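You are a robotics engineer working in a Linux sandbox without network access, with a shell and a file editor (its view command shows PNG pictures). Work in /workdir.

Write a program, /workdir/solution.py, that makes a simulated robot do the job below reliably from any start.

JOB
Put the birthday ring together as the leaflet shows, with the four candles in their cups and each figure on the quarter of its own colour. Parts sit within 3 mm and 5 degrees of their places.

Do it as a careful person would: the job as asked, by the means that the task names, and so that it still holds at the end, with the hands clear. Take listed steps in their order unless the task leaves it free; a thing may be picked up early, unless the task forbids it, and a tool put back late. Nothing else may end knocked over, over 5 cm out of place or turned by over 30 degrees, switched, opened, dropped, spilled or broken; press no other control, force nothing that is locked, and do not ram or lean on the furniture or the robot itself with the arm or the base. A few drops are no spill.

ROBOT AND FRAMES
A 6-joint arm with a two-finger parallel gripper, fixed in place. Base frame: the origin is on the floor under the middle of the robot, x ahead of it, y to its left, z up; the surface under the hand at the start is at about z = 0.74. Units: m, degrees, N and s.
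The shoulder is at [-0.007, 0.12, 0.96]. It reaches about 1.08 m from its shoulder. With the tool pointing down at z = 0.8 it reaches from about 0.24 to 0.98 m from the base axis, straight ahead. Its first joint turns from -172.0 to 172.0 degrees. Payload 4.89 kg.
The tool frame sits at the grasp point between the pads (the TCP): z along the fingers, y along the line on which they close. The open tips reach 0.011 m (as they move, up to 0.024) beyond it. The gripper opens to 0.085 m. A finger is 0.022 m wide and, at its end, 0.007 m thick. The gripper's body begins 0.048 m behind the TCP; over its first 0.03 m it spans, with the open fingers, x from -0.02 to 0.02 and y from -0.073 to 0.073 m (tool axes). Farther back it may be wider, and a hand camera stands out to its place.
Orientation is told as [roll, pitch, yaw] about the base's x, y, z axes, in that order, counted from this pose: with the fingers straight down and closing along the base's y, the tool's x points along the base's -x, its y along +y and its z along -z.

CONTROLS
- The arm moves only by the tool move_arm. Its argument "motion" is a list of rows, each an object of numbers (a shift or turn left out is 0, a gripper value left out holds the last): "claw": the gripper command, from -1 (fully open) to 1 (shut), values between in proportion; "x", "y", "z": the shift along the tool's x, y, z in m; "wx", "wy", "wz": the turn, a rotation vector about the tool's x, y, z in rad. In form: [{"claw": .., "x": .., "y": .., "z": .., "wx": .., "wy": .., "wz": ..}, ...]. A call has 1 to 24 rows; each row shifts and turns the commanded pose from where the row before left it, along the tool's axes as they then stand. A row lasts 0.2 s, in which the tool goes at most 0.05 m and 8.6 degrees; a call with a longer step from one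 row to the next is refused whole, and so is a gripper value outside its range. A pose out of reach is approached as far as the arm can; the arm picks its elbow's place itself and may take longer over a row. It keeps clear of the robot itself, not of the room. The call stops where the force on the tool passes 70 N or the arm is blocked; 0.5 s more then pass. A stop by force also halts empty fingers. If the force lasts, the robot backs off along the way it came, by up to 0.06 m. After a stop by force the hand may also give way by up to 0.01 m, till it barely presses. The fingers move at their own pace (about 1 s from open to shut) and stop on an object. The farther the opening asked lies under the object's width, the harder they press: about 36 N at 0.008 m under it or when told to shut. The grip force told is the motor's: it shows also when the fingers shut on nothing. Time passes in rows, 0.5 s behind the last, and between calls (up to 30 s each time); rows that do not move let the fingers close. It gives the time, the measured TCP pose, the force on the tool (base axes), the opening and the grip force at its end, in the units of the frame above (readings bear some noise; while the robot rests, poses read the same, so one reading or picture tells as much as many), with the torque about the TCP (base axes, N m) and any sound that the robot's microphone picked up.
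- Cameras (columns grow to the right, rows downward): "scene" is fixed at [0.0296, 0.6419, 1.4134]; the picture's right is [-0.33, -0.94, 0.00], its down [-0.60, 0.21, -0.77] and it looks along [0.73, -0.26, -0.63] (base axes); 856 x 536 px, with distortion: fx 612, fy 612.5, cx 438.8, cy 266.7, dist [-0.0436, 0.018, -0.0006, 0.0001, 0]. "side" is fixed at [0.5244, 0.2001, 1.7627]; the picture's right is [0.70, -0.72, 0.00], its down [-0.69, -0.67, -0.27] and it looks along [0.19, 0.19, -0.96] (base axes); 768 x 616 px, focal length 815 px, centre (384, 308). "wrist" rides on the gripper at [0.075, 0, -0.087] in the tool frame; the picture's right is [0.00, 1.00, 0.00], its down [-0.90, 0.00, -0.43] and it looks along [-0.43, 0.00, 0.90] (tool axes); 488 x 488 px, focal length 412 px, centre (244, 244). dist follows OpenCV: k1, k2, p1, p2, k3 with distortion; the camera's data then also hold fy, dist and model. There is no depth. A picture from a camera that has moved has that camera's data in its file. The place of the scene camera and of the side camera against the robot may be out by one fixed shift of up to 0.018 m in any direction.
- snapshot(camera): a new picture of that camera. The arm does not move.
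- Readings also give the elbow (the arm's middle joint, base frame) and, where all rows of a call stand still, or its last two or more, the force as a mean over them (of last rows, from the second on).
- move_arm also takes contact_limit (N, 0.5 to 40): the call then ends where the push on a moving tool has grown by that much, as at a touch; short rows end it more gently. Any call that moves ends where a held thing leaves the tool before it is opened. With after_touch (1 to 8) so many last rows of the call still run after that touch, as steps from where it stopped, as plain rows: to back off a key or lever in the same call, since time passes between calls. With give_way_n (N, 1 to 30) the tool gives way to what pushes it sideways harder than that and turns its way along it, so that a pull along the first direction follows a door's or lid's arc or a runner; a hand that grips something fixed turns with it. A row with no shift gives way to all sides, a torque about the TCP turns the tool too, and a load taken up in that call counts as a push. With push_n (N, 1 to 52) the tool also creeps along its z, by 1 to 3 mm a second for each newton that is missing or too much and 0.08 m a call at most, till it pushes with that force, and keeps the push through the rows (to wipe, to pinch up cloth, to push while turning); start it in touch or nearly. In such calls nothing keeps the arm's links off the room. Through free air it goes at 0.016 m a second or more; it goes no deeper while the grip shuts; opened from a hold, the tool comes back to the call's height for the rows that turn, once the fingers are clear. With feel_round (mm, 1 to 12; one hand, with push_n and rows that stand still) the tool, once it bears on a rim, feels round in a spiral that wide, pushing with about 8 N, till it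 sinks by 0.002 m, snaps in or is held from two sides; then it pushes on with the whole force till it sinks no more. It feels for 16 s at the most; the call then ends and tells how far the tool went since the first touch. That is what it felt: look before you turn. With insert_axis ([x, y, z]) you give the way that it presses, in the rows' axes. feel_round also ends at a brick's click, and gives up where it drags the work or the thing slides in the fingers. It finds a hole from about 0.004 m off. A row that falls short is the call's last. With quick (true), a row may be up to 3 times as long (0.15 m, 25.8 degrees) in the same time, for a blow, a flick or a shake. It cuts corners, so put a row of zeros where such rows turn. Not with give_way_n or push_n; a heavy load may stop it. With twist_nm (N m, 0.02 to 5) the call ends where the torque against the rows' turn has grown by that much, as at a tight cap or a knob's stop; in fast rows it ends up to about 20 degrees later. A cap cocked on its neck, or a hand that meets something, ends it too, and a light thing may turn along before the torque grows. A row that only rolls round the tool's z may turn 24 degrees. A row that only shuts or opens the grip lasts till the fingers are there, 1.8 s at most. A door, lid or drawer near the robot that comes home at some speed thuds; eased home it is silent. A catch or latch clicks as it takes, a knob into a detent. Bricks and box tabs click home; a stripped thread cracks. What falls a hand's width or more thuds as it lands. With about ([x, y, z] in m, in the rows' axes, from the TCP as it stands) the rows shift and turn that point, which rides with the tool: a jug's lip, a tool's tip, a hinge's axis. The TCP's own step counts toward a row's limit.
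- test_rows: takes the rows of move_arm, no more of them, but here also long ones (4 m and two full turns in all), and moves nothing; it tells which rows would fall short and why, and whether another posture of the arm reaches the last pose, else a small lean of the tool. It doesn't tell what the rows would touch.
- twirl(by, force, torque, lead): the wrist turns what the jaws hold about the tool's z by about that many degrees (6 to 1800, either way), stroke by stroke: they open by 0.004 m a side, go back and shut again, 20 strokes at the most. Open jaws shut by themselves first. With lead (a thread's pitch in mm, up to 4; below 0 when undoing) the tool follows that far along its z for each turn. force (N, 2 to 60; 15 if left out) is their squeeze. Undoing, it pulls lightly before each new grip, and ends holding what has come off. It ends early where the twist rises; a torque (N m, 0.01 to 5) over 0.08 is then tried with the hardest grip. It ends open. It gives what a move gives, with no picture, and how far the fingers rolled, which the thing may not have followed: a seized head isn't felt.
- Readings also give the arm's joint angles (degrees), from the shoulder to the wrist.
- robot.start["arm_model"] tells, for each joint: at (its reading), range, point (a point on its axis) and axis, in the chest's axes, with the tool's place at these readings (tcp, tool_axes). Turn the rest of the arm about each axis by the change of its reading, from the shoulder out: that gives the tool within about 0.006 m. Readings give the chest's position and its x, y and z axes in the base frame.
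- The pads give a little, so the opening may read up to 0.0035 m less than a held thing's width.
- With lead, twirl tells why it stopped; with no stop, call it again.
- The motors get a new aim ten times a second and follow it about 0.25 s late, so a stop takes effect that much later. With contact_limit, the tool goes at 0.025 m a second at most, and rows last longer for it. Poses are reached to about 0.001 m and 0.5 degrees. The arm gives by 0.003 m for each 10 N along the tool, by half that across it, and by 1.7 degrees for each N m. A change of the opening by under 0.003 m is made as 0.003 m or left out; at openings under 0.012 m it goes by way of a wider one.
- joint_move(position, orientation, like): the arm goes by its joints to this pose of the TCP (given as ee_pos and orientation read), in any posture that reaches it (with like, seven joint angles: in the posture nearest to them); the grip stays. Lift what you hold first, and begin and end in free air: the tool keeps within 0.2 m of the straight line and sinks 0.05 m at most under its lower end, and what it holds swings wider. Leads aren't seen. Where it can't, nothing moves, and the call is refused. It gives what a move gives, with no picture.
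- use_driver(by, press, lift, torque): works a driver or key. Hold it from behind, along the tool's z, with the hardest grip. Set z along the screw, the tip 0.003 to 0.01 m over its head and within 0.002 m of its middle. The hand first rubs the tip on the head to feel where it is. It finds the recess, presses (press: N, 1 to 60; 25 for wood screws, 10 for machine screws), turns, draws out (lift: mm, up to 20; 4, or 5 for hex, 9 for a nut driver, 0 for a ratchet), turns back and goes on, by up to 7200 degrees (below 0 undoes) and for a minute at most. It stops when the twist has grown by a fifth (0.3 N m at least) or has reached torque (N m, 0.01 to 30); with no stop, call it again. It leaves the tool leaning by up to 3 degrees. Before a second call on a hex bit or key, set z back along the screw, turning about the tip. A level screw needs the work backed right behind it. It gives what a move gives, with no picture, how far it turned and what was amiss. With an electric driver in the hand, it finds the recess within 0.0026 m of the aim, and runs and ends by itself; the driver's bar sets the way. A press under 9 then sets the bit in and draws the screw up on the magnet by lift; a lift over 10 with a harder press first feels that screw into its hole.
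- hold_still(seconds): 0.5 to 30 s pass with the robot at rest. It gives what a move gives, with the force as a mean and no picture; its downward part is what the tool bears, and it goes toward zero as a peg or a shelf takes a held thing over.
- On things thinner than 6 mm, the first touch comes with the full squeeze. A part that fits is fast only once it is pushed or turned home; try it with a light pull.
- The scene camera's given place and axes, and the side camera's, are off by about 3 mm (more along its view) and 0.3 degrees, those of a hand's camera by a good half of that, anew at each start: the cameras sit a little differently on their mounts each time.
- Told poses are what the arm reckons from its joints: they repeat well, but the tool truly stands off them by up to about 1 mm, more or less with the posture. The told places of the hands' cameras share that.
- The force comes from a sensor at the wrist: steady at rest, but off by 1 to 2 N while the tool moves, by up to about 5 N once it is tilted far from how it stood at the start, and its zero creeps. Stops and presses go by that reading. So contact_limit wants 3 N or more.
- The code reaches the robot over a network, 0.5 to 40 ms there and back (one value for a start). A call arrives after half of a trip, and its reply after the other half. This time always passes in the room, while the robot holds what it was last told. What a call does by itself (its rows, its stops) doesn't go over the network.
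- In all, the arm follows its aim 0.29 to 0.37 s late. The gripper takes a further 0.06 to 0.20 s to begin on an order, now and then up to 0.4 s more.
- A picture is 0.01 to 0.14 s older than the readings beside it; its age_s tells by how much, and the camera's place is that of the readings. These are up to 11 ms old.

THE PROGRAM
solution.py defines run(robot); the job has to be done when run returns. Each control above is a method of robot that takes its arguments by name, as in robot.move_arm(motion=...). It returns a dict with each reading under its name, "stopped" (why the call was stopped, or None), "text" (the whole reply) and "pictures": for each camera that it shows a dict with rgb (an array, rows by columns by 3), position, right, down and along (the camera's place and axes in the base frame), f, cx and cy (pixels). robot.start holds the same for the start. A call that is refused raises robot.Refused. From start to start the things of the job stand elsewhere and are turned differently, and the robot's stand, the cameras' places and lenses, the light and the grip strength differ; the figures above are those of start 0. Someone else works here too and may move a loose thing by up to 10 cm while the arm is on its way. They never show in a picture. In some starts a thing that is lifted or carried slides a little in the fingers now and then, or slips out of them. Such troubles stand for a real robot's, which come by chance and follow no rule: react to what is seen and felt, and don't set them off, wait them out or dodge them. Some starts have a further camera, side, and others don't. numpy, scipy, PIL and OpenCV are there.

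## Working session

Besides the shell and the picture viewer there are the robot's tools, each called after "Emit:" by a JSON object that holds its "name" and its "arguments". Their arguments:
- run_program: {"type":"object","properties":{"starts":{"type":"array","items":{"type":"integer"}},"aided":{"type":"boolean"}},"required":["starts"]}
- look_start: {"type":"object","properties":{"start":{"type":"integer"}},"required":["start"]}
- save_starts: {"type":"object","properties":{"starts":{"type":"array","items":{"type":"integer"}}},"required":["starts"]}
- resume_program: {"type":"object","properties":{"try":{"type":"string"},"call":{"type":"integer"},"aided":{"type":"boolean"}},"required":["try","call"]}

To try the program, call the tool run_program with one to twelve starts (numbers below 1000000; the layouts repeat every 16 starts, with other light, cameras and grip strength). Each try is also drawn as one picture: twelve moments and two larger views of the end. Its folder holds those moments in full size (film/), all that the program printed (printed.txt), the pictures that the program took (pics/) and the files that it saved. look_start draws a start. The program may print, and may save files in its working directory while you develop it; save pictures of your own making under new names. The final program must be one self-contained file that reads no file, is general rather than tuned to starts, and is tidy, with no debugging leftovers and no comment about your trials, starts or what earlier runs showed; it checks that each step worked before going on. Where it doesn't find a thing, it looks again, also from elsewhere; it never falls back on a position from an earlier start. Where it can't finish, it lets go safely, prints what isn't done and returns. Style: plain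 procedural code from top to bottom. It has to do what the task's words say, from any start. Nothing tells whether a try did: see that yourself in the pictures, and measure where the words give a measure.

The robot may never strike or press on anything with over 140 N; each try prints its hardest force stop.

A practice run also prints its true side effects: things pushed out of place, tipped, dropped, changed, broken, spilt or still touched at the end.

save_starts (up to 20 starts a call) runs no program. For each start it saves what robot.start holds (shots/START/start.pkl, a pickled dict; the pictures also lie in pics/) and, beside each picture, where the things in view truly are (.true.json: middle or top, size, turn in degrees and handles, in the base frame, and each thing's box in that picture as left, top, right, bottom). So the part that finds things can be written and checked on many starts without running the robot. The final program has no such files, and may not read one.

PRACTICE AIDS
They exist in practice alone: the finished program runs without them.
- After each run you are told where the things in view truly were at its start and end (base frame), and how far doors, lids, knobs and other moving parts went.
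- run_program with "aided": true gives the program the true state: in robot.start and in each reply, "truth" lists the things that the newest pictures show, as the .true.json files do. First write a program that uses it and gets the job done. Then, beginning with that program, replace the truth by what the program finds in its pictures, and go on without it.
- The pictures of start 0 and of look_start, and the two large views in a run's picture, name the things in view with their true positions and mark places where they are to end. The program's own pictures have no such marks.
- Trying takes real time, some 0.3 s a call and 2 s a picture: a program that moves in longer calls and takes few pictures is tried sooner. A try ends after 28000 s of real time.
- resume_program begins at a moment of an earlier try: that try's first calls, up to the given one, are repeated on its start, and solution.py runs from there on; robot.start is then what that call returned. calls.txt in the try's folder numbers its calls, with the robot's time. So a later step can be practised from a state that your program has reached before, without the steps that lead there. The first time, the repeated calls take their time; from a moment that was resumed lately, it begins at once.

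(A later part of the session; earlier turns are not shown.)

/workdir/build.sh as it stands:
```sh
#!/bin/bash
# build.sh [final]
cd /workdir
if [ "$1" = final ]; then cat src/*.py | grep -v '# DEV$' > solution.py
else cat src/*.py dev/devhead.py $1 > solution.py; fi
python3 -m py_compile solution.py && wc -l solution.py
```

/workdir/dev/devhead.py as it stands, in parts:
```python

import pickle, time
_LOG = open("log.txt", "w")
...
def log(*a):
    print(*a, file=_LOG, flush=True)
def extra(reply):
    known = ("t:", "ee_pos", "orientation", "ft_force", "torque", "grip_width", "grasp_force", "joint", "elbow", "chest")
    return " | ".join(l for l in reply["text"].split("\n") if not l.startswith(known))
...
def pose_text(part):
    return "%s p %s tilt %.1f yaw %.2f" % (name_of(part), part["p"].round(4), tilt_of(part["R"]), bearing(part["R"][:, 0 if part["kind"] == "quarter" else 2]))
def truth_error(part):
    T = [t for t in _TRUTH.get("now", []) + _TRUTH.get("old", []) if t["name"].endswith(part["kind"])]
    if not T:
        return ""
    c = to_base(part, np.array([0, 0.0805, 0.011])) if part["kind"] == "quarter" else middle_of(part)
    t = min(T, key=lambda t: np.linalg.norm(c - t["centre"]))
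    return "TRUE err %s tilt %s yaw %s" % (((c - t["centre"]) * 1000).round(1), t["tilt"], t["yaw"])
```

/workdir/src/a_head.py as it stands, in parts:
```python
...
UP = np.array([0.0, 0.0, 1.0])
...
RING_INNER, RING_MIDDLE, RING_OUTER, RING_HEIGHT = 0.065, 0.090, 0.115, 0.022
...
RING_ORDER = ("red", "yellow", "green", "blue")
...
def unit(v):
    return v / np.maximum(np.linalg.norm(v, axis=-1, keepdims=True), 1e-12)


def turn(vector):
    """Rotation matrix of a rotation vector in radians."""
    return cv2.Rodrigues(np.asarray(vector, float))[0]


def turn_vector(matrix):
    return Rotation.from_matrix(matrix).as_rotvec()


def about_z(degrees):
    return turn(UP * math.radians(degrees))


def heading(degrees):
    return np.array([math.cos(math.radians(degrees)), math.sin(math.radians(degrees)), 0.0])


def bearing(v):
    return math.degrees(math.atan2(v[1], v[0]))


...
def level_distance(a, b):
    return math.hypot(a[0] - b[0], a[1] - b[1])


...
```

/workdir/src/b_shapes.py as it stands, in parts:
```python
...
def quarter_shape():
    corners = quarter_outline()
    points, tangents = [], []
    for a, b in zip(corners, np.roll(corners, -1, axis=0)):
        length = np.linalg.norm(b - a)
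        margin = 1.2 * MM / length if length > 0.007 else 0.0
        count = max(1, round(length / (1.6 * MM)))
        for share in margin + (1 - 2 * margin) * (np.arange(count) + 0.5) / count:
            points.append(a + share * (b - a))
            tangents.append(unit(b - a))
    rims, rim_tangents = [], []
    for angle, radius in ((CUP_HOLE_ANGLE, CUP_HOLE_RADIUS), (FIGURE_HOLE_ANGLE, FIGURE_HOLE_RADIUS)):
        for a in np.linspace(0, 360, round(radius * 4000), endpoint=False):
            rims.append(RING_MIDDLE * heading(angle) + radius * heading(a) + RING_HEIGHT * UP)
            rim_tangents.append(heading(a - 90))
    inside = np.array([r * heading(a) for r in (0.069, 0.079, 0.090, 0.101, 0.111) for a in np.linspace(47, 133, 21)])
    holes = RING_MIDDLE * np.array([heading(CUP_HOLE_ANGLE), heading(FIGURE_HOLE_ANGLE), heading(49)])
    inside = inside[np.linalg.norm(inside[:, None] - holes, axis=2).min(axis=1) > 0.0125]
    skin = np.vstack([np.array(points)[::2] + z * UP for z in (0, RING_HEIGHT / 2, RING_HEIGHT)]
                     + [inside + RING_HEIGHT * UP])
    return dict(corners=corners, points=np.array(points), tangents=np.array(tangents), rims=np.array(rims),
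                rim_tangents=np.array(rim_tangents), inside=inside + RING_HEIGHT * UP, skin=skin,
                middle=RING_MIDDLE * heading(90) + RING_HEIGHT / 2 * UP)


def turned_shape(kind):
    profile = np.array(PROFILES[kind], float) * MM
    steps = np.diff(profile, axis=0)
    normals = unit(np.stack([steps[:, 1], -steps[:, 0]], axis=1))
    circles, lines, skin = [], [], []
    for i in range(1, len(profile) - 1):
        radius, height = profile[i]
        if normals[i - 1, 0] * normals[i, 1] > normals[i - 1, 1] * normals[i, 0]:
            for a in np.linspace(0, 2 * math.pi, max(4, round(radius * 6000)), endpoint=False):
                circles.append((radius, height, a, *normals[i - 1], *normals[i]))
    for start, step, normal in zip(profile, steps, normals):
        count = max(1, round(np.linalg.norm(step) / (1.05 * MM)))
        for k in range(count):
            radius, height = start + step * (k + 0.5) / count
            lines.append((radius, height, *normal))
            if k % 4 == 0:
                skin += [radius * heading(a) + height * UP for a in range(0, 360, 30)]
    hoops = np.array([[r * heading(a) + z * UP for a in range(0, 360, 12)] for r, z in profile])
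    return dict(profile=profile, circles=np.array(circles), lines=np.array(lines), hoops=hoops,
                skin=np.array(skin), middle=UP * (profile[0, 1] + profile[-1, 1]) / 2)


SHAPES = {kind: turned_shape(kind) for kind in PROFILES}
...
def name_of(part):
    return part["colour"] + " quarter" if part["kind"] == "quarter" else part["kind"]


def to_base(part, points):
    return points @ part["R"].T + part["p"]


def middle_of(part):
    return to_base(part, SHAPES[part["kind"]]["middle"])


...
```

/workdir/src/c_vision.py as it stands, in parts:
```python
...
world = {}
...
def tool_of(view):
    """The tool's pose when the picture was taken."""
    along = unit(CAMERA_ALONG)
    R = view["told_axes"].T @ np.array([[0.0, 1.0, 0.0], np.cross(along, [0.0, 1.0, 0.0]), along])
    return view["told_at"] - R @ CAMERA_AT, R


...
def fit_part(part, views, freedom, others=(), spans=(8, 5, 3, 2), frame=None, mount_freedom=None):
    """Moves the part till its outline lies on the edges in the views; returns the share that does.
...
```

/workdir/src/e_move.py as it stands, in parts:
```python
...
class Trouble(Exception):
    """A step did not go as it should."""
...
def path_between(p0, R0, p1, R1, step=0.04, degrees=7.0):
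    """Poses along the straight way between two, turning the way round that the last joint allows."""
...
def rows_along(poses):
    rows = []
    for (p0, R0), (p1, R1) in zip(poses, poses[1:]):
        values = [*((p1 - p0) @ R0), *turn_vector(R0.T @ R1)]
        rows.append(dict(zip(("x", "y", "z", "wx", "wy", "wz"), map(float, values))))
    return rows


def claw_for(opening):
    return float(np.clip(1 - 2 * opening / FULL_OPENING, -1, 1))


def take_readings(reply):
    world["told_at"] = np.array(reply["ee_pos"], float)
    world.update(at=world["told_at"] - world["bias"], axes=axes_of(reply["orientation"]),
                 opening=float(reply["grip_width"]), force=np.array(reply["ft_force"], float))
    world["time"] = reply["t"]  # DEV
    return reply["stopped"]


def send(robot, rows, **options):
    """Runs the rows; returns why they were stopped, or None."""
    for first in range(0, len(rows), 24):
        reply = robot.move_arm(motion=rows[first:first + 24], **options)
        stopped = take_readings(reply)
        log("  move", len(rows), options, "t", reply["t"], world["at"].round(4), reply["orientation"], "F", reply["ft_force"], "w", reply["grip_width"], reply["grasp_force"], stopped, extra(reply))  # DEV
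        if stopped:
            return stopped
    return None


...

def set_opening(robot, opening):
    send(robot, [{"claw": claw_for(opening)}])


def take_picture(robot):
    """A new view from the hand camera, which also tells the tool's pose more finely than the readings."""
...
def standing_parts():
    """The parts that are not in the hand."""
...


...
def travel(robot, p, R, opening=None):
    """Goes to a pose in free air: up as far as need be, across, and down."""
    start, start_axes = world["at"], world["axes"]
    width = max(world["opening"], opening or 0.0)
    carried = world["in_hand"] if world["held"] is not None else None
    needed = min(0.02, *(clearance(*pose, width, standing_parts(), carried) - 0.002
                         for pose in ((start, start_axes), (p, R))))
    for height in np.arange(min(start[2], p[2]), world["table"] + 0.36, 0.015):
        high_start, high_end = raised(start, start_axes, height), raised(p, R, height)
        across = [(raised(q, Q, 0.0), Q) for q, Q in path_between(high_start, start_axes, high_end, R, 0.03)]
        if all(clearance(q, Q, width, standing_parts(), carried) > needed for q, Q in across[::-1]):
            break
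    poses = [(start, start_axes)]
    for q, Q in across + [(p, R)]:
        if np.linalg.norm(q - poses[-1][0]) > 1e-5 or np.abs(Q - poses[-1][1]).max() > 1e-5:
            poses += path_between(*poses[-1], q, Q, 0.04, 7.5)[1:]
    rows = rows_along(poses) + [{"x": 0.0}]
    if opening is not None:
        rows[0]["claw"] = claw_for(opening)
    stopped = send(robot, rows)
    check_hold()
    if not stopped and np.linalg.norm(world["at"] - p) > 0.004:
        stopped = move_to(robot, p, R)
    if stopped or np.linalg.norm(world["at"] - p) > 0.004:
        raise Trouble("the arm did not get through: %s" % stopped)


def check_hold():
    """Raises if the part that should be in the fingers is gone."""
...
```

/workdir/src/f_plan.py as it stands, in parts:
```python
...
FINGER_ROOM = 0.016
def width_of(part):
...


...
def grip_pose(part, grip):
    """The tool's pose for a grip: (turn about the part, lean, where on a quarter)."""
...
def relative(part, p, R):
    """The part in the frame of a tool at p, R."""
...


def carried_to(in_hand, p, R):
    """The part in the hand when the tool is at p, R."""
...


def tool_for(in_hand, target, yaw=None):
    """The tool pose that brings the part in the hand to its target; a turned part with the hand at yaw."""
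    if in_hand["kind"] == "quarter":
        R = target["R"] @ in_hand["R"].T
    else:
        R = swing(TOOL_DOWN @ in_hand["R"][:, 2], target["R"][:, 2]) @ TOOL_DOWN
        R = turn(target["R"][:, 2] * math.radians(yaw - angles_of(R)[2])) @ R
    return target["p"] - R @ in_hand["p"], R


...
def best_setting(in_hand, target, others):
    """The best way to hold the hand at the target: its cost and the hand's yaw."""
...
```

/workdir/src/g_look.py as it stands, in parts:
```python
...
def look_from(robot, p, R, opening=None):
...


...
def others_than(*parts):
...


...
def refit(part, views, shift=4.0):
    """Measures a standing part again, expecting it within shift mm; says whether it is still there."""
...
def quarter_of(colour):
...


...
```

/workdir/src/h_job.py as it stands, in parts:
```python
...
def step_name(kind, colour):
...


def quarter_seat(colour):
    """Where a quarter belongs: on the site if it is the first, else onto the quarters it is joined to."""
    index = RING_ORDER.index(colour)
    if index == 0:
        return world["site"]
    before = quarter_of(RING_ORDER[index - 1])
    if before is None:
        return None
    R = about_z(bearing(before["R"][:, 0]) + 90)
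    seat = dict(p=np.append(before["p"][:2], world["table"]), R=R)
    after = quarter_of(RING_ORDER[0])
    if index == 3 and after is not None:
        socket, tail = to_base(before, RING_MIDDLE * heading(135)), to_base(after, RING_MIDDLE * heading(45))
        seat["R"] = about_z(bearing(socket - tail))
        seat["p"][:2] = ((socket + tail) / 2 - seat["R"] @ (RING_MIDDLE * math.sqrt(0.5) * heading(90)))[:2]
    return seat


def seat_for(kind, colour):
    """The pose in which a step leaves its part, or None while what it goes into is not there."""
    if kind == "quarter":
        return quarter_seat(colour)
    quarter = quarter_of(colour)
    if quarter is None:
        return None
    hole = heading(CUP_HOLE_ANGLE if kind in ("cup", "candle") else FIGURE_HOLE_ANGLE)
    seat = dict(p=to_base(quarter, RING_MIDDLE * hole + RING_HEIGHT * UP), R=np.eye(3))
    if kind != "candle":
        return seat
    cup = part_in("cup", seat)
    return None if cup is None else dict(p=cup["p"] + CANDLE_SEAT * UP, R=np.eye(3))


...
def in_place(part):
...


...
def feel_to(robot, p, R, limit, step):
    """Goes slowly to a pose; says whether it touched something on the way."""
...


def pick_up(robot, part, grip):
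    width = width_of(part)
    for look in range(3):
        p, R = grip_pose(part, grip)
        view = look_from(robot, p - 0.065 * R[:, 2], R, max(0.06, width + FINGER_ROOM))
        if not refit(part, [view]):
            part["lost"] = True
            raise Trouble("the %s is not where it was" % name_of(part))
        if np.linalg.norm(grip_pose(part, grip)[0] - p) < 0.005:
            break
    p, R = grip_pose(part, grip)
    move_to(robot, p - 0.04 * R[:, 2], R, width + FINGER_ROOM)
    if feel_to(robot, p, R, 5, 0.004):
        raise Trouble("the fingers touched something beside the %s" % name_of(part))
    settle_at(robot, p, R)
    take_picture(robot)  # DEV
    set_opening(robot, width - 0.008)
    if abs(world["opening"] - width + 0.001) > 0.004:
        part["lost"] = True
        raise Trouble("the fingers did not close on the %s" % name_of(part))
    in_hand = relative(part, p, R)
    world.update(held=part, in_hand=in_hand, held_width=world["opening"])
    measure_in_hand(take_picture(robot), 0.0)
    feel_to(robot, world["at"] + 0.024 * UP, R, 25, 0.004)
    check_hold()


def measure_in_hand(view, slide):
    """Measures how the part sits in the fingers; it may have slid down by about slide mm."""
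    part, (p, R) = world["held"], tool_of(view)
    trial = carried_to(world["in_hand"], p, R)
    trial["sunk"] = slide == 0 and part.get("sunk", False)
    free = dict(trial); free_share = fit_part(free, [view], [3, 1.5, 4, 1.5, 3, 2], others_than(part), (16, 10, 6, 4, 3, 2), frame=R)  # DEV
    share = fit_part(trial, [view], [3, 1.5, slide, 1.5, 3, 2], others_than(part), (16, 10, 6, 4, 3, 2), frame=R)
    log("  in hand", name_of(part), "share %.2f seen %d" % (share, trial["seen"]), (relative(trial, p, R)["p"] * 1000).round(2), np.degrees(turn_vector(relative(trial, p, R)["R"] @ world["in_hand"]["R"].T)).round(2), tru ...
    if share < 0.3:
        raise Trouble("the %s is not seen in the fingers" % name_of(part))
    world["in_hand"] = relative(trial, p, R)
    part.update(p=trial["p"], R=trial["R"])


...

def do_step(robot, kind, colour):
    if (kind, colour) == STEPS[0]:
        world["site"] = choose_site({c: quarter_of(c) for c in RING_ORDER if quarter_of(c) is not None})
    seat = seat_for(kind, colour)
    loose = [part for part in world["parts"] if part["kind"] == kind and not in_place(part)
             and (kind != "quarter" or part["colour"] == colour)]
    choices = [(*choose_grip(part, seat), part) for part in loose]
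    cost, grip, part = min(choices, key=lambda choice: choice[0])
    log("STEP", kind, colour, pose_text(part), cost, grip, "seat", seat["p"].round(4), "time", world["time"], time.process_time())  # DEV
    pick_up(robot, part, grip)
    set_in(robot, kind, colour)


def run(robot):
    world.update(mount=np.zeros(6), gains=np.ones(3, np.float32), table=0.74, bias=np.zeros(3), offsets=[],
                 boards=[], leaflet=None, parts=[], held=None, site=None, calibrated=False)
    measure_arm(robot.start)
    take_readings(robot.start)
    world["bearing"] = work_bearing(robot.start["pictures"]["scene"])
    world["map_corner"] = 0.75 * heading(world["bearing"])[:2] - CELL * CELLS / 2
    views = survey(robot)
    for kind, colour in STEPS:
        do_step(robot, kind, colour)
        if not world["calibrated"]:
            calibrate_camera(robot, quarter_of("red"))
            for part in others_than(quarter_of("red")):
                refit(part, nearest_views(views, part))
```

Emit:
{"name": "run_program", "arguments": {"starts": [13], "aided": true}}

```text
start 13: the program ran to its end; ended at 110 s after 97 calls; force stops 0; side effects: none; picture: runs/009_start13/film.png
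truly, at the start (base frame, m): ring quarter middle [0.665, 0.473, 0.751], turned -60.0 degrees; candle cup middle [0.421, 0.483, 0.758], turned -47.0 degrees; birthday candle middle [0.693, 0.21, 0.794], turned -46.0 degrees; wooden toadstool middle [0.75, 0.156, 0.773], turned -46.0 degrees; ring quarter middle [0.397, 0.636, 0.77], turned -47.0 degrees; candle cup middle [0.468, 0.526, 0.758], turned -47.0 degrees; birthday candle middle [0.739, 0.254, 0.794], turned -46.0 degrees; wooden beehive middle [0.306, 0.613, 0.771], turned -47.0 degrees; ring quarter middle [0.879, 0.211, 0.77], turned -46.0 degrees; candle cup middle [0.515, 0.57, 0.758], turned -47.0 degrees; birthday candle middle [0.785, 0.299, 0.794], turned -46.0 degrees; wooden spruce middle [0.813, 0.092, 0.782], turned -46.0 degrees; ring quarter middle [0.464, 0.697, 0.77], turned -47.0 degrees; candle cup middle [0.562, 0.613, 0.758], turned -47.0 degrees; birthday candle middle [0.831, 0.343, 0.794], turned -46.0 degrees; wooden egg middle [0.364, 0.55, 0.772], turned -47.0 degrees
truly, at the end (base frame, m): ring quarter middle [0.665, 0.473, 0.751], turned -60.0 degrees; candle cup middle [0.421, 0.483, 0.758], turned -47.0 degrees; birthday candle middle [0.693, 0.21, 0.794], turned -46.0 degrees; wooden toadstool middle [0.75, 0.156, 0.773], turned -46.0 degrees; ring quarter middle [0.397, 0.636, 0.77], turned -47.0 degrees; candle cup middle [0.468, 0.526, 0.758], turned -47.0 degrees; birthday candle middle [0.739, 0.254, 0.794], turned -46.0 degrees; wooden beehive middle [0.306, 0.613, 0.771], turned -47.0 degrees; ring quarter middle [0.879, 0.211, 0.77], turned -46.0 degrees; candle cup middle [0.515, 0.57, 0.758], turned -47.0 degrees; birthday candle middle [0.785, 0.299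, 0.794], turned -46.0 degrees; wooden spruce middle [0.813, 0.092, 0.782], turned -46.0 degrees; ring quarter middle [0.464, 0.697, 0.77], turned -47.0 degrees; candle cup middle [0.562, 0.613, 0.758], turned -47.0 degrees; birthday candle middle [0.831, 0.343, 0.794], turned -46.0 degrees; wooden egg middle [0.364, 0.55, 0.772], turned -47.0 degrees
```

```bash
cd /workdir; cat runs/009_start13/log.txt | tr -s ' ' | cut -c1-200
```

```text
 move 19 {} t 4.6 [0.5507 0.3003 0.8999] [0.0, 0.0, 0.0] F [-0.5, 0.6, 0.2] w 0.0852 0.0 None 
zero d [ 0.2 0.2 -0.1] [0. 0. 0.] abs [-0.5 0.5 0. ] [0. 0. 0.] [18.0, 18.6, 0.0, 105.7, 124.3, 90.0, 18.0] 5.5
zero d [0. 0. 0.] [0. 0. 0.] abs [-0.5 0.5 0. ] [0. 0. 0.] [18.0, 18.6, 0.0, 105.7, 124.3, 90.0, 18.0] 6.5
zero d [0. 0. 0.] [0. 0. 0.] abs [-0.5 0.5 0. ] [0. 0. 0.] [18.0, 18.6, 0.0, 105.7, 124.3, 90.0, 18.0] 7.4
x 0.3 d [0. 0. 0.] [0. 0. 0.] abs [-0.5 0.5 0. ] [0. 0. 0.] [18.0, 18.6, 0.0, 105.7, 124.3, 90.0, 18.0] 8.3
x 0.3 d [0. 0. 0.] [0. 0. 0.] abs [-0.5 0.5 0. ] [0. 0. 0.] [18.0, 18.6, 0.0, 105.7, 124.3, 90.0, 18.0] 9.2
x 0.3 d [0.9 0. 0. ] [0. 0. 0.] abs [0.4 0.5 0. ] [0. 0. 0.] [18.0, 18.5, 0.0, 105.9, 124.4, 90.0, 18.0] 10.2
x 0.3 d [ 0. -0.1 0. ] [0. 0. 0.] abs [0.4 0.4 0. ] [0. 0. 0.] [18.0, 18.5, 0.0, 105.9, 124.4, 90.0, 18.0] 11.1
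x 0.3 d [0. 0. 0.] [0. 0. 0.] abs [0.4 0.4 0. ] [0. 0. 0.] [18.0, 18.5, 0.0, 105.9, 124.4, 90.0, 18.0] 12.1
x 0.3 d [1.2 0.2 0. ] [0. 0. 0.] abs [1.6 0.6 0. ] [0. 0. 0.] [18.1, 18.4, 0.0, 106.0, 124.4, 90.0, 18.0] 13.0
x -0.3 d [0. 0. 0.] [0. 0. 0.] abs [1.6 0.6 0. ] [0. 0. 0.] [18.1, 18.4, 0.0, 106.0, 124.4, 90.0, 18.0] 13.9
x -0.3 d [-0.9 0. 0. ] [0. 0. 0.] abs [0.7 0.6 0. ] [0. 0. 0.] [18.0, 18.5, 0.0, 105.9, 124.3, 90.0, 18.0] 14.9
x -0.3 d [0.1 0. 0. ] [0. 0. 0.] abs [0.8 0.6 0. ] [0. 0. 0.] [18.0, 18.5, 0.0, 105.9, 124.4, 90.0, 18.0] 15.8
x -0.3 d [-0.1 0. 0. ] [0. 0. 0.] abs [0.7 0.6 0. ] [0. 0. 0.] [18.0, 18.5, 0.0, 105.9, 124.4, 90.0, 18.0] 16.7
x -0.3 d [-1.2 0. -0.3] [0. 0. 0.] abs [-0.5 0.6 -0.3] [0. 0. 0.] [18.0, 18.6, 0.0, 105.7, 124.3, 90.0, 18.0] 17.7
x -0.3 d [0. 0. 0.] [0. 0. 0.] abs [-0.5 0.6 -0.3] [0. 0. 0.] [18.0, 18.6, 0.0, 105.7, 124.3, 90.0, 18.0] 18.6
x 0.6 d [0. 0. 0.] [0. 0. 0.] abs [-0.5 0.6 -0.3] [0. 0. 0.] [18.0, 18.6, 0.0, 105.7, 124.3, 90.0, 18.0] 19.6
x 0.6 d [ 1. -0.3 0.3] [0. 0. 0.] abs [0.5 0.3 0. ] [0. 0. 0.] [18.0, 18.5, 0.0, 105.9, 124.4, 90.0, 18.0] 20.5
x 0.6 d [ 1.1 0.1 -0.2] [0. 0. 0.] abs [ 1.6 0.4 -0.2] [0. 0. 0.] [18.1, 18.4, 0.0, 106.0, 124.4, 90.0, 18.1] 21.4
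x -0.6 d [-1. -0.1 0.2] [0. 0. 0.] abs [0.6 0.3 0. ] [0. 0. 0.] [18.0, 18.5, 0.0, 105.9, 124.3, 90.0, 18.0] 22.4
x -0.6 d [0. 0. 0.] [0. 0. 0.] abs [0.6 0.3 0. ] [0. 0. 0.] [18.0, 18.5, 0.0, 105.9, 124.4, 90.0, 18.0] 23.3
x -0.6 d [-1. 0.2 -0.2] [0. 0. 0.] abs [-0.4 0.5 -0.2] [0. 0. 0.] [18.0, 18.6, 0.0, 105.7, 124.3, 90.0, 18.0] 24.2
x 1.0 d [ 1. -0.1 0. ] [0. 0. 0.] abs [ 0.6 0.4 -0.2] [0. 0. 0.] [18.1, 18.5, 0.0, 105.9, 124.4, 90.0, 18.0] 25.2
x 1.0 d [1. 0. 0.1] [0. 0. 0.] abs [ 1.6 0.4 -0.1] [0. 0. 0.] [18.1, 18.3, 0.0, 106.0, 124.4, 90.0, 18.1] 26.1
x 1.0 d [1.1 0.1 0. ] [0. 0. 0.] abs [ 2.7 0.5 -0.1] [0. 0. 0.] [18.1, 18.2, 0.0, 106.2, 124.5, 90.0, 18.1] 27.0
x -1.0 d [-1. 0. 0.] [0. 0. 0.] abs [ 1.7 0.5 -0.1] [0. 0. 0.] [18.1, 18.3, 0.0, 106.0, 124.4, 90.0, 18.1] 28.0
x -1.0 d [-1.1 0. -0.1] [0. 0. 0.] abs [ 0.6 0.5 -0.2] [0. 0. 0.] [18.1, 18.4, 0.0, 105.9, 124.3, 90.0, 18.0] 28.9
x -1.0 d [-1. 0. 0.1] [0. 0. 0.] abs [-0.4 0.5 -0.1] [0. 0. 0.] [18.0, 18.6, 0.0, 105.7, 124.3, 90.0, 18.0] 29.9
x 3.0 d [2.9 0. 0.2] [0. 0. 0.] abs [2.5 0.5 0.1] [0. 0. 0.] [18.1, 18.3, 0.0, 106.2, 124.5, 90.0, 18.1] 30.8
x 3.0 d [ 3.1 -0.3 -0.1] [0. 0. 0.] abs [5.6 0.2 0. ] [0. 0. 0.] [18.2, 17.9, 0.0, 106.6, 124.6, 90.0, 18.2] 31.7
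x -3.0 d [-3.1 0.2 -0.2] [0. 0. 0.] abs [ 2.5 0.4 -0.2] [0. 0. 0.] [18.1, 18.3, 0.0, 106.2, 124.4, 90.0, 18.1] 32.6
x -3.0 d [-2.9 0.1 0.2] [0. 0. 0.] abs [-0.4 0.5 0. ] [0. 0. 0.] [18.0, 18.6, 0.0, 105.7, 124.3, 90.0, 18.0] 33.6
x 10.0 d [ 9.9 -0.4 0.2] [ 0. -0.1 0. ] abs [9.5 0.1 0.2] [ 0. -0.1 0. ] [18.3, 17.5, 0.0, 107.2, 124.8, 90.0, 18.3] 34.5
x -10.0 d [-10.1 0.5 -0.28] [0. 0.1 0. ] abs [-0.6 0.6 -0.1] [0. 0. 0.] [18.0, 18.6, 0.0, 105.7, 124.3, 90.0, 18.0] 35.5
x 10.0 d [ 9.9 -0.4 0.1] [ 0. -0.1 0. ] abs [9.3 0.2 0. ] [ 0. -0.1 0. ] [18.3, 17.5, 0.0, 107.2, 124.8, 90.0, 18.3] 36.4
x -10.0 d [-9.4 0.5 -0.38] [0. 0.1 0. ] abs [-0.1 0.7 -0.4] [0. 0. 0.] [18.1, 18.6, 0.0, 105.7, 124.2, 90.0, 18.0] 37.3
y 0.3 d [-0.1 0.1 0.1] [0. 0. 0.] abs [-0.2 0.8 -0.3] [0. 0. 0.] [18.1, 18.6, 0.0, 105.7, 124.3, 90.0, 18.0] 38.3
y 0.3 d [-0.1 0. -0.1] [0. 0. 0.] abs [-0.3 0.8 -0.4] [0. 0. 0.] [18.1, 18.6, 0.0, 105.7, 124.3, 90.0, 18.0] 39.2
y 0.3 d [0. 0. 0.] [0. 0. 0.] abs [-0.3 0.8 -0.4] [0. 0. 0.] [18.1, 18.6, 0.0, 105.7, 124.3, 90.0, 18.0] 40.1
y -0.3 d [0.1 0. 0.1] [0. 0. 0.] abs [-0.2 0.8 -0.3] [0. 0. 0.] [18.1, 18.6, 0.0, 105.7, 124.3, 90.0, 18.0] 41.1
y -0.3 d [-0.1 0. -0.1] [0. 0. 0.] abs [-0.3 0.8 -0.4] [0. 0. 0.] [18.1, 18.6, 0.0, 105.7, 124.3, 90.0, 18.0] 42.0
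y -0.3 d [0. 0. 0.] [0. 0. 0.] abs [-0.3 0.8 -0.4] [0. 0. 0.] [18.1, 18.6, 0.0, 105.7, 124.3, 90.0, 18.0] 43.0
y 1.0 d [0.1 1. 0.3] [0. 0. 0.] abs [-0.2 1.8 -0.1] [0. 0. 0.] [18.2, 18.6, 0.0, 105.6, 124.3, 90.0, 18.1] 43.9
y 1.0 d [0.1 1.1 0. ] [0. 0. 0.] abs [-0.1 2.9 -0.1] [0. 0. 0.] [18.3, 18.7, 0.0, 105.5, 124.3, 90.0, 18.2] 44.8
y -1.0 d [ 0. -1. 0.] [0. 0. 0.] abs [-0.1 1.9 -0.1] [0. 0. 0.] [18.2, 18.6, 0.0, 105.6, 124.3, 90.0, 18.1] 45.8
y -1.0 d [ 0. -1.1 -0.2] [0. 0. 0.] abs [-0.1 0.8 -0.3] [0. 0. 0.] [18.1, 18.6, 0.0, 105.7, 124.3, 90.0, 18.0] 46.7
y 3.0 d [ 0.1 2.3 -0.1] [0. 0. 0.] abs [ 0. 3.1 -0.4] [0. 0. 0.] [18.3, 18.7, 0.0, 105.5, 124.2, 90.0, 18.3] 47.6
y 3.0 d [-0.8 3.3 0.1] [0. 0. 0.] abs [-0.8 6.4 -0.3] [0. 0. 0.] [18.6, 19.0, 0.0, 105.1, 124.1, 90.0, 18.5] 48.6
y -3.0 d [-0.1 -2.9 0.2] [0. 0. 0.] abs [-0.9 3.5 -0.1] [0. 0. 0.] [18.3, 18.8, 0.0, 105.4, 124.2, 90.0, 18.2] 49.5
y -3.0 d [ 0.2 -2.8 0.1] [0. 0. 0.] abs [-0.7 0.7 0. ] [0. 0. 0.] [18.0, 18.6, 0.0, 105.7, 124.3, 90.0, 18.0] 50.4
wz 0.1 d [-0.1 -0.1 0.1] [0. 0. 0.] abs [-0.8 0.6 0.1] [0. 0. 0.] [18.0, 18.6, 0.0, 105.7, 124.3, 90.0, 18.0] 51.4
wz 0.1 d [0. 0. 0.] [0. 0. 0.] abs [-0.8 0.6 0.1] [0. 0. 0.] [18.0, 18.6, 0.0, 105.7, 124.3, 90.0, 18.0] 52.3
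wz 0.1 d [0. 0. 0.] [0. 0. 0.] abs [-0.8 0.6 0.1] [0. 0. 0.] [18.0, 18.6, 0.0, 105.7, 124.3, 90.0, 18.0] 53.2
wz 0.1 d [0. 0. 0.] [0. 0. 0.5] abs [-0.8 0.6 0.1] [0. 0. 0.5] [18.0, 18.6, 0.0, 105.7, 124.3, 90.0, 18.5] 54.2
wz 0.1 d [ 0.1 -0. 0. ] [0. 0. 0.] abs [-0.7 0.6 0.1] [0. 0. 0.5] [18.0, 18.6, 0.0, 105.7, 124.3, 90.0, 18.5] 55.1
wz 0.1 d [-0.1 0. 0. ] [0. 0. 0.] abs [-0.8 0.6 0.1] [0. 0. 0.5] [18.0, 18.6, 0.0, 105.7, 124.3, 90.0, 18.5] 56.0
wz -0.1 d [0. 0. 0.] [0. 0. 0.] abs [-0.8 0.6 0.1] [0. 0. 0.5] [18.0, 18.6, 0.0, 105.7, 124.3, 90.0, 18.5] 57.0
wz -0.1 d [0. 0. 0.] [0. 0. 0.] abs [-0.8 0.6 0.1] [0. 0. 0.5] [18.0, 18.6, 0.0, 105.7, 124.3, 90.0, 18.5] 57.9
wz -0.1 d [0. 0. 0.] [0. 0. 0.] abs [-0.8 0.6 0.1] [0. 0. 0.5] [18.0, 18.6, 0.0, 105.7, 124.3, 90.0, 18.5] 58.9
wz -0.1 d [0. 0. 0.] [0. 0. 0.] abs [-0.8 0.6 0.1] [0. 0. 0.5] [18.0, 18.6, 0.0, 105.7, 124.3, 90.0, 18.5] 59.8
wz 0.3 d [0. 0. 0.] [0. 0. 0.] abs [-0.8 0.6 0.1] [0. 0. 0.5] [18.0, 18.6, 0.0, 105.7, 124.3, 90.0, 18.5] 60.7
wz 0.3 d [0. 0. 0.] [0. 0. 0.] abs [-0.8 0.6 0.1] [0. 0. 0.5] [18.0, 18.6, 0.0, 105.7, 124.3, 90.0, 18.5] 61.7
wz 0.3 d [ 0.1 -0. 0. ] [0. 0. 0.5] abs [-0.7 0.6 0.1] [0. 0. 1.] [18.0, 18.6, 0.0, 105.7, 124.3, 90.0, 19.0] 62.6
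wz -0.3 d [0. 0. 0.] [0. 0. 0.] abs [-0.7 0.6 0.1] [0. 0. 1.] [18.0, 18.6, 0.0, 105.7, 124.3, 90.0, 19.0] 63.5
wz -0.3 d [0. 0. 0.] [ 0. 0. -0.5] abs [-0.7 0.6 0.1] [0. 0. 0.5] [18.0, 18.6, 0.0, 105.7, 124.3, 90.0, 18.5] 64.5
wz -0.3 d [0. 0. 0.] [0. 0. 0.] abs [-0.7 0.6 0.1] [0. 0. 0.5] [18.0, 18.6, 0.0, 105.7, 124.3, 90.0, 18.5] 65.4
wz 0.7 d [0. 0. 0.] [0. 0. 0.5] abs [-0.7 0.6 0.1] [0. 0. 1.] [18.0, 18.6, 0.0, 105.7, 124.3, 90.0, 19.0] 66.3
wz 0.7 d [0. 0. 0.] [0. 0. 0.5] abs [-0.7 0.6 0.1] [0. 0. 1.5] [18.0, 18.6, 0.0, 105.7, 124.3, 90.0, 19.5] 67.3
wz -0.7 d [0. 0.1 0. ] [ 0. 0. -0.5] abs [-0.7 0.7 0.1] [0. 0. 1.] [18.0, 18.6, 0.0, 105.7, 124.3, 90.0, 19.0] 68.2
wz -0.7 d [ 0.1 -0. 0. ] [ 0. 0. -0.8] abs [-0.6 0.7 0.1] [0. 0. 0.2] [18.0, 18.6, 0.0, 105.7, 124.3, 90.0, 18.2] 69.2
wz 1.3 d [ 0. 0. -0.1] [0. 0. 1.4] abs [-0.6 0.7 0. ] [0. 0. 1.6] [18.0, 18.6, 0.0, 105.7, 124.3, 90.0, 19.6] 70.1
wz 1.3 d [0. 0. 0.] [0. 0. 1.] abs [-0.6 0.7 0. ] [0. 0. 2.6] [18.0, 18.6, 0.0, 105.7, 124.3, 90.0, 20.6] 71.0
wz -1.3 d [0. 0. 0.1] [ 0. 0. -1.] abs [-0.6 0.7 0.1] [0. 0. 1.6] [18.0, 18.6, 0.0, 105.7, 124.3, 90.0, 19.6] 72.0
wz -1.3 d [ 0.1 -0. 0. ] [ 0. 0. -1.4] abs [-0.5 0.7 0.1] [0. 0. 0.2] [18.0, 18.6, 0.0, 105.7, 124.3, 90.0, 18.2] 72.9
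wz 5.0 d [0. 0. 0.] [0. 0. 4.9] abs [-0.5 0.7 0.1] [0. 0. 5.1] [18.0, 18.6, 0.0, 105.7, 124.3, 90.0, 23.1] 73.8
wz -5.0 d [ 0. 0. -0.1] [ 0. 0. -4.8] abs [-0.5 0.7 0. ] [0. 0. 0.3] [18.0, 18.6, 0.0, 105.7, 124.3, 90.0, 18.3] 74.8
z slow 10.0 d [-0.3 0.2 10.4] [0. 0. 0.] abs [-0.8 0.9 10.4] [0. 0. 0.3] [18.0, 19.5, 0.0, 106.3, 125.7, 90.0, 18.3] 77.5
z slow 10.0 d [ 0.1 -0.1 9.7] [0. 0. 0.] abs [-0.7 0.8 20.1] [0. 0. 0.3] [18.0, 20.3, 0.0, 106.9, 127.2, 90.0, 18.3] 80.2
z slow 10.0 d [ 0.3 0.2 10. ] [0. 0. 0.] abs [-0.4 1. 30.1] [0. 0. 0.3] [18.1, 21.1, 0.0, 107.5, 128.6, 90.0, 18.3] 83.0
z slow -10.0 d [ 0. 0. -9.8] [0. 0. 0.] abs [-0.4 1. 20.3] [0. 0. 0.3] [18.1, 20.3, 0.0, 106.9, 127.2, 90.0, 18.3] 85.7
z slow -10.0 d [ 0.3 -0. -9.8] [0. 0. 0.] abs [-0.1 1. 10.5] [0. 0. 0.3] [18.1, 19.4, 0.0, 106.4, 125.8, 90.0, 18.3] 88.5
z slow -10.0 d [ 0.1 -0.1 -10. ] [0. 0. 0.] abs [0. 0.9 0.5] [0. 0. 0.3] [18.1, 18.6, 0.0, 105.7, 124.3, 90.0, 18.4] 91.2
z 10.0 d [-0.3 -0.6 9.8] [0. 0. 0.] abs [-0.3 0.3 10.3] [0. 0. 0.3] [18.0, 19.4, 0.0, 106.4, 125.7, 90.0, 18.3] 92.1
z 10.0 d [0.1 0.3 9.9] [0. 0. 0.] abs [-0.2 0.6 20.2] [0. 0. 0.3] [18.0, 20.2, 0.0, 107.0, 127.2, 90.0, 18.3] 93.1
z 10.0 d [ 0.1 -0. 9.6] [0. 0. 0.] abs [-0.1 0.6 29.8] [0. 0. 0.3] [18.0, 21.1, 0.0, 107.5, 128.6, 90.0, 18.3] 94.0
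z -10.0 d [-0.2 -0.3 -9.6] [0. 0. 0.] abs [-0.3 0.3 20.2] [0. 0. 0.3] [18.0, 20.2, 0.0, 107.0, 127.2, 90.0, 18.3] 94.9
z -10.0 d [ 0.1 0.1 -10.3] [0. 0. 0.] abs [-0.2 0.4 9.9] [0. 0. 0.3] [18.0, 19.3, 0.0, 106.4, 125.7, 90.0, 18.3] 95.9
z -10.0 d [ -0.1 0. -10. ] [0. 0. 0.] abs [-0.3 0.4 -0.1] [0. 0. 0.3] [18.0, 18.6, 0.0, 105.7, 124.3, 90.0, 18.3] 96.8
x there and back 0.3 d [0. 0. 0.] [0. 0. 0.] abs [-0.3 0.4 -0.1] [0. 0. 0.3] [18.0, 18.6, 0.0, 105.7, 124.3, 90.0, 18.3] 98.1
x there and back 0.3 d [0.7 0.2 0.1] [0. 0. 0.] abs [0.4 0.6 0. ] [0. 0. 0.3] [18.0, 18.5, 0.0, 105.8, 124.3, 90.0, 18.3] 99.5
x there and back 0.3 d [-0.3 0. 0.1] [0. 0. 0.] abs [0.1 0.6 0.1] [0. 0. 0.3] [18.0, 18.5, 0.0, 105.8, 124.3, 90.0, 18.3] 100.8
x there and back -0.3 d [ 0.3 -0. 0.1] [0. 0. 0.] abs [0.4 0.6 0.2] [0. 0. 0.3] [18.0, 18.5, 0.0, 105.8, 124.3, 90.0, 18.3] 102.2
x there and back -0.3 d [-0.3 0.1 0. ] [0. 0. 0.] abs [0.1 0.7 0.2] [0. 0. 0.3] [18.0, 18.5, 0.0, 105.8, 124.3, 90.0, 18.3] 103.5
x there and back -0.3 d [-0.1 -0.1 0. ] [0. 0. 0.] abs [0. 0.6 0.2] [0. 0. 0.3] [18.0, 18.6, 0.0, 105.8, 124.3, 90.0, 18.3] 104.8
zero d [-0.1 0. 0. ] [0. 0. 0.] abs [-0.1 0.6 0.2] [0. 0. 0.3] [18.0, 18.6, 0.0, 105.7, 124.3, 90.0, 18.3] 106.6
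zero d [0. 0. 0.] [0. 0. 0.] abs [-0.1 0.6 0.2] [0. 0. 0.3] [18.0, 18.6, 0.0, 105.7, 124.3, 90.0, 18.3] 108.3
zero d [0. 0. 0.] [0. 0. 0.] abs [-0.1 0.6 0.2] [0. 0. 0.3] [18.0, 18.6, 0.0, 105.7, 124.3, 90.0, 18.3] 110.0
```

```bash
cd /workdir
python3 - <<'E'
s=open('/workdir/src/e_move.py').read()
a=s.index('def send(robot'); b=s.index('def set_opening')
s=s[:a]+'''def send(robot, poses, opening=None, **options):
    """Takes the commanded pose through these poses; returns why the arm was stopped, or None."""
    for first in range(0, len(poses), 24):
        start, chunk = world["aim"], poses[first:first + 24]
        rows = rows_along([start] + chunk)
        if opening is not None:
            rows[0]["claw"] = claw_for(opening)
        reply = robot.move_arm(motion=rows, **options)
        stopped = take_readings(reply)
        p, R = chunk[-1]
        if stopped:
            way = unit(p - start[0])
            p = start[0] + way * (way @ (world["at"] - start[0]))
        world["aim"] = (p if np.linalg.norm(p - world["at"]) < 0.003 else world["at"],
                        R if np.linalg.norm(turn_vector(R.T @ world["axes"])) < 0.02 else world["axes"])
        log("  move", len(rows), options, "t", reply["t"], world["at"].round(4), reply["orientation"], "err", ((world["at"] - chunk[-1][0]) * 1000).round(2), np.degrees(turn_vector(world["axes"] @ R.T)).round(2), "F", reply["ft_force"], reply["torque"], "w", reply["grip_width"], reply["grasp_force"], extra(reply)[:200])  # DEV
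        if stopped:
            return stopped
    return None


def move_to(robot, p, R, opening=None, step=0.04, **options):
    """Goes straight to a pose; returns why it was stopped, or None."""
    return send(robot, path_between(*world["aim"], p, R, step)[1:], opening, **options)


def square_up(robot, p, R, idle):
    """Takes up the axes R exactly. The arm leaves out the last bit of a turn, so it ends with a nod about idle."""
    for _ in range(3):
        nod = turn(idle * math.radians(2.5)) @ R
        send(robot, path_between(*world["aim"], p, nod)[1:] + [(p, R)])
        miss = turn_vector(world["axes"] @ R.T)
        miss -= idle * (idle @ miss)
        world["aim"] = (world["aim"][0], turn(miss) @ world["aim"][1])
        if np.linalg.norm(miss) < math.radians(0.13):
            return


def steer_down(robot, p, heights):
    """Comes down over p by stages, taking out the sideways miss at each; says whether it touched something."""
    for height in heights:
        if move_to(robot, p + height * UP, world["aim"][1], step=0.0013, contact_limit=4):
            return True
        world["aim"] = (np.append(world["at"][:2], world["aim"][0][2]), world["aim"][1])
    return False


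'''+s[b:]
s=s.replace('''    send(robot, [{"claw": claw_for(opening)}])''','''    send(robot, [world["aim"]], opening)''')
s=s.replace('''    start, start_axes = world["at"], world["axes"]
''','''    start, start_axes = world["aim"]
''')
s=s.replace('''    rows = rows_along(poses) + [{"x": 0.0}]
    if opening is not None:
        rows[0]["claw"] = claw_for(opening)
    stopped = send(robot, rows)
''','''    stopped = send(robot, poses[1:] + [(p, R)], opening)
''')
s=s.replace('''        rows.append(dict(zip(("x", "y", "z", "wx", "wy", "wz"), map(float, values))))''','''        rows.append({name: round(float(value), 8) for name, value in zip(("x", "y", "z", "wx", "wy", "wz"), values)})''')
open('/workdir/src/e_move.py','w').write(s)

s=open('/workdir/src/f_plan.py').read()
s=s.replace('''    return target["p"] - R @ in_hand["p"], R
''','''    return place_for(in_hand, target, R), R


def place_for(in_hand, target, R):
    """Where the TCP must be, with the axes R, for the foot of the part in the hand to be at its target."""
    foot = SHAPES[in_hand["kind"]]["foot"]
    return to_base(target, foot) - R @ to_base(in_hand, foot)
''')
open('/workdir/src/f_plan.py','w').write(s)
s=open('/workdir/src/b_shapes.py').read()
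s=s.replace('''                middle=RING_MIDDLE * heading(90) + RING_HEIGHT / 2 * UP)''','''                middle=RING_MIDDLE * heading(90) + RING_HEIGHT / 2 * UP, foot=RING_MIDDLE * math.sqrt(0.5) * heading(90))''')
s=s.replace('''middle=UP * (profile[0, 1] + profile[-1, 1]) / 2)''','''middle=UP * (profile[0, 1] + profile[-1, 1]) / 2, foot=UP * profile[0, 1])''')
open('/workdir/src/b_shapes.py','w').write(s)

s=open('/workdir/src/h_job.py').read()
a=s.index('def quarter_seat'); b=s.index('def seat_for')
s=s[:a]+'''def quarter_seat(colour):
    """Where a quarter belongs: the first on the site, the others with the socket on the tail before it."""
    index = RING_ORDER.index(colour)
    if index == 0:
        return world["site"]
    first, before = quarter_of(RING_ORDER[0]), quarter_of(RING_ORDER[index - 1])
    if first is None or before is None:
        return None
    socket = to_base(before, RING_MIDDLE * heading(135))
    tail = to_base(first, RING_MIDDLE * heading(135 + 90 * index))
    R = about_z(bearing(socket - tail))
    p = (socket + tail) / 2 - R @ SHAPES["quarter"]["foot"] if index == 3 else socket - R @ (RING_MIDDLE * heading(45))
    return dict(p=np.append(p[:2], world["table"]), R=R)


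'''+s[b:]
a=s.index('def pick_up'); b=s.index('def do_step')
s=s[:a]+'''def pick_up(robot, part, grip):
    width = width_of(part)
    for look in range(3):
        p, R = grip_pose(part, grip)
        above = look_from(robot, p - 0.065 * R[:, 2], R, max(0.06, width + FINGER_ROOM))
        if not refit(part, [above]):
            part["lost"] = True
            raise Trouble("the %s is not where it was" % name_of(part))
        if np.linalg.norm(grip_pose(part, grip)[0] - p) < 0.005:
            break
    p, R = grip_pose(part, grip)
    move_to(robot, p - 0.04 * R[:, 2], R, width + FINGER_ROOM)
    if feel_to(robot, p, R, 5, 0.004):
        raise Trouble("the fingers touched something beside the %s" % name_of(part))
    close = take_picture(robot)
    tilt = 0 if part["kind"] == "quarter" else 0.5
    share = fit_part(part, [above, close], [2, 2, 0.7, tilt, tilt, 2], others_than(part), (8, 5, 3, 2, 2))
    log("  close", pose_text(part), share, truth_error(part), (relative(part, *tool_of(close))["p"] * 1000).round(2))  # DEV
    world["in_hand"] = relative(part, *tool_of(close))
    set_opening(robot, width - 0.008)
    if abs(world["opening"] - width) > 0.004:
        part["lost"] = True
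        raise Trouble("the fingers did not close on the %s" % name_of(part))
    world.update(held=part, held_width=world["opening"])
    measure_in_hand(take_picture(robot), True)
    feel_to(robot, world["aim"][0] + 0.024 * UP, R, 25, 0.004)
    check_hold()


def measure_in_hand(view, first=False):
    """Measures how the part sits in the fingers."""
    part, (p, R) = world["held"], tool_of(view)
    trial = carried_to(world["in_hand"], p, R)
    trial["sunk"] = first and part.get("sunk", False)
    free = dict(trial); free_share = fit_part(free, [view], [3, 1.5, 4, 1.5, 3, 2], others_than(part), (16, 10, 6, 4, 3, 2), frame=R)  # DEV
    freedom = [1.5, 1.5, 0, 0, 0, 2] if part["kind"] == "quarter" else [1, 1.5, 0, 0.3, 0, 0]
    share = fit_part(trial, [view], freedom, others_than(part), (12, 8, 5, 3, 2, 2), frame=R)
    foot = SHAPES[part["kind"]]["foot"]  # DEV
    log("  in hand", name_of(part), "share %.2f seen %d" % (share, trial["seen"]), (to_base(relative(trial, p, R), foot) * 1000).round(2), np.degrees(turn_vector(relative(trial, p, R)["R"] @ world["in_hand"]["R"].T)).round(2), truth_error(trial), "| free %.2f" % free_share, (to_base(relative(free, p, R), foot) * 1000).round(2), np.degrees(turn_vector(relative(free, p, R)["R"] @ world["in_hand"]["R"].T)).round(2))  # DEV
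    if share < 0.3:
        raise Trouble("the %s is not seen in the fingers" % name_of(part))
    world["in_hand"] = relative(trial, p, R)
    part.update(p=trial["p"], R=trial["R"])


# ---------------------------------------------------------------- setting down

def let_go(robot):
    """Opens the fingers a little and draws the hand back."""
    part = world["held"]
    part.update(carried_to(world["in_hand"], world["at"], world["axes"]))
    world["held"] = None
    set_opening(robot, world["held_width"] + 0.014)
    p, R = world["aim"]
    send(robot, path_between(p, R, p - 0.065 * R[:, 2], R, 0.015)[1:] + [(p - 0.065 * R[:, 2], R)])


def set_in(robot, kind, colour):
    part, seat = world["held"], seat_for(kind, colour)
    yaw = best_setting(world["in_hand"], seat, standing_parts())[1]
    p, R = tool_for(world["in_hand"], seat, yaw)
    view = look_from(robot, p + 0.05 * UP, R)
    measure_in_hand(view)
    for other in standing_parts():
        if level_distance(middle_of(other), p) < 0.13 and in_place(other) and kind != "quarter":
            refit(other, [view], 1.5)
    seat = seat_for(kind, colour)
    p, R = tool_for(world["in_hand"], seat, yaw)
    depth = RING_HEIGHT if kind == "quarter" else 0.014
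    square_up(robot, p + (depth + 0.012) * UP, R, R[:, 1] if kind == "quarter" else UP)
    p = place_for(world["in_hand"], seat, world["axes"])
    touched = steer_down(robot, p, (depth + 0.006, depth + 0.002, -0.004))
    log("SET", kind, colour, touched, "left", ((world["at"] - p) * 1000).round(2), "F", world["force"])  # DEV
    if world["at"][2] - p[2] > 0.003:
        measure_in_hand(take_picture(robot))  # DEV
        move_to(robot, world["aim"][0], world["aim"][1], push_n=12, feel_round=3, insert_axis=[float(v) for v in -UP @ world["axes"]])
        log("FELT left", ((world["at"] - p) * 1000).round(2), "F", world["force"])  # DEV
    let_go(robot)
    part["sunk"] = kind != "quarter"
    part.update(p=seat["p"].copy(), R=seat["R"].copy())
    view = take_picture(robot)
    if not refit(part, [view], 1.5):
        part["lost"] = True
        raise Trouble("%s is not in its place" % step_name(kind, colour))


'''+s[b:]
s=s.replace('''    take_readings(robot.start)
''','''    take_readings(robot.start)
    world["aim"] = (world["at"], world["axes"])
''')
open('/workdir/src/h_job.py','w').write(s)
E
sed -i 's/^import pickle, time/import pickle, time\nnp.set_printoptions(suppress=True, linewidth=200)/' dev/devhead.py
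./build.sh
```

```text
1572 solution.py
```

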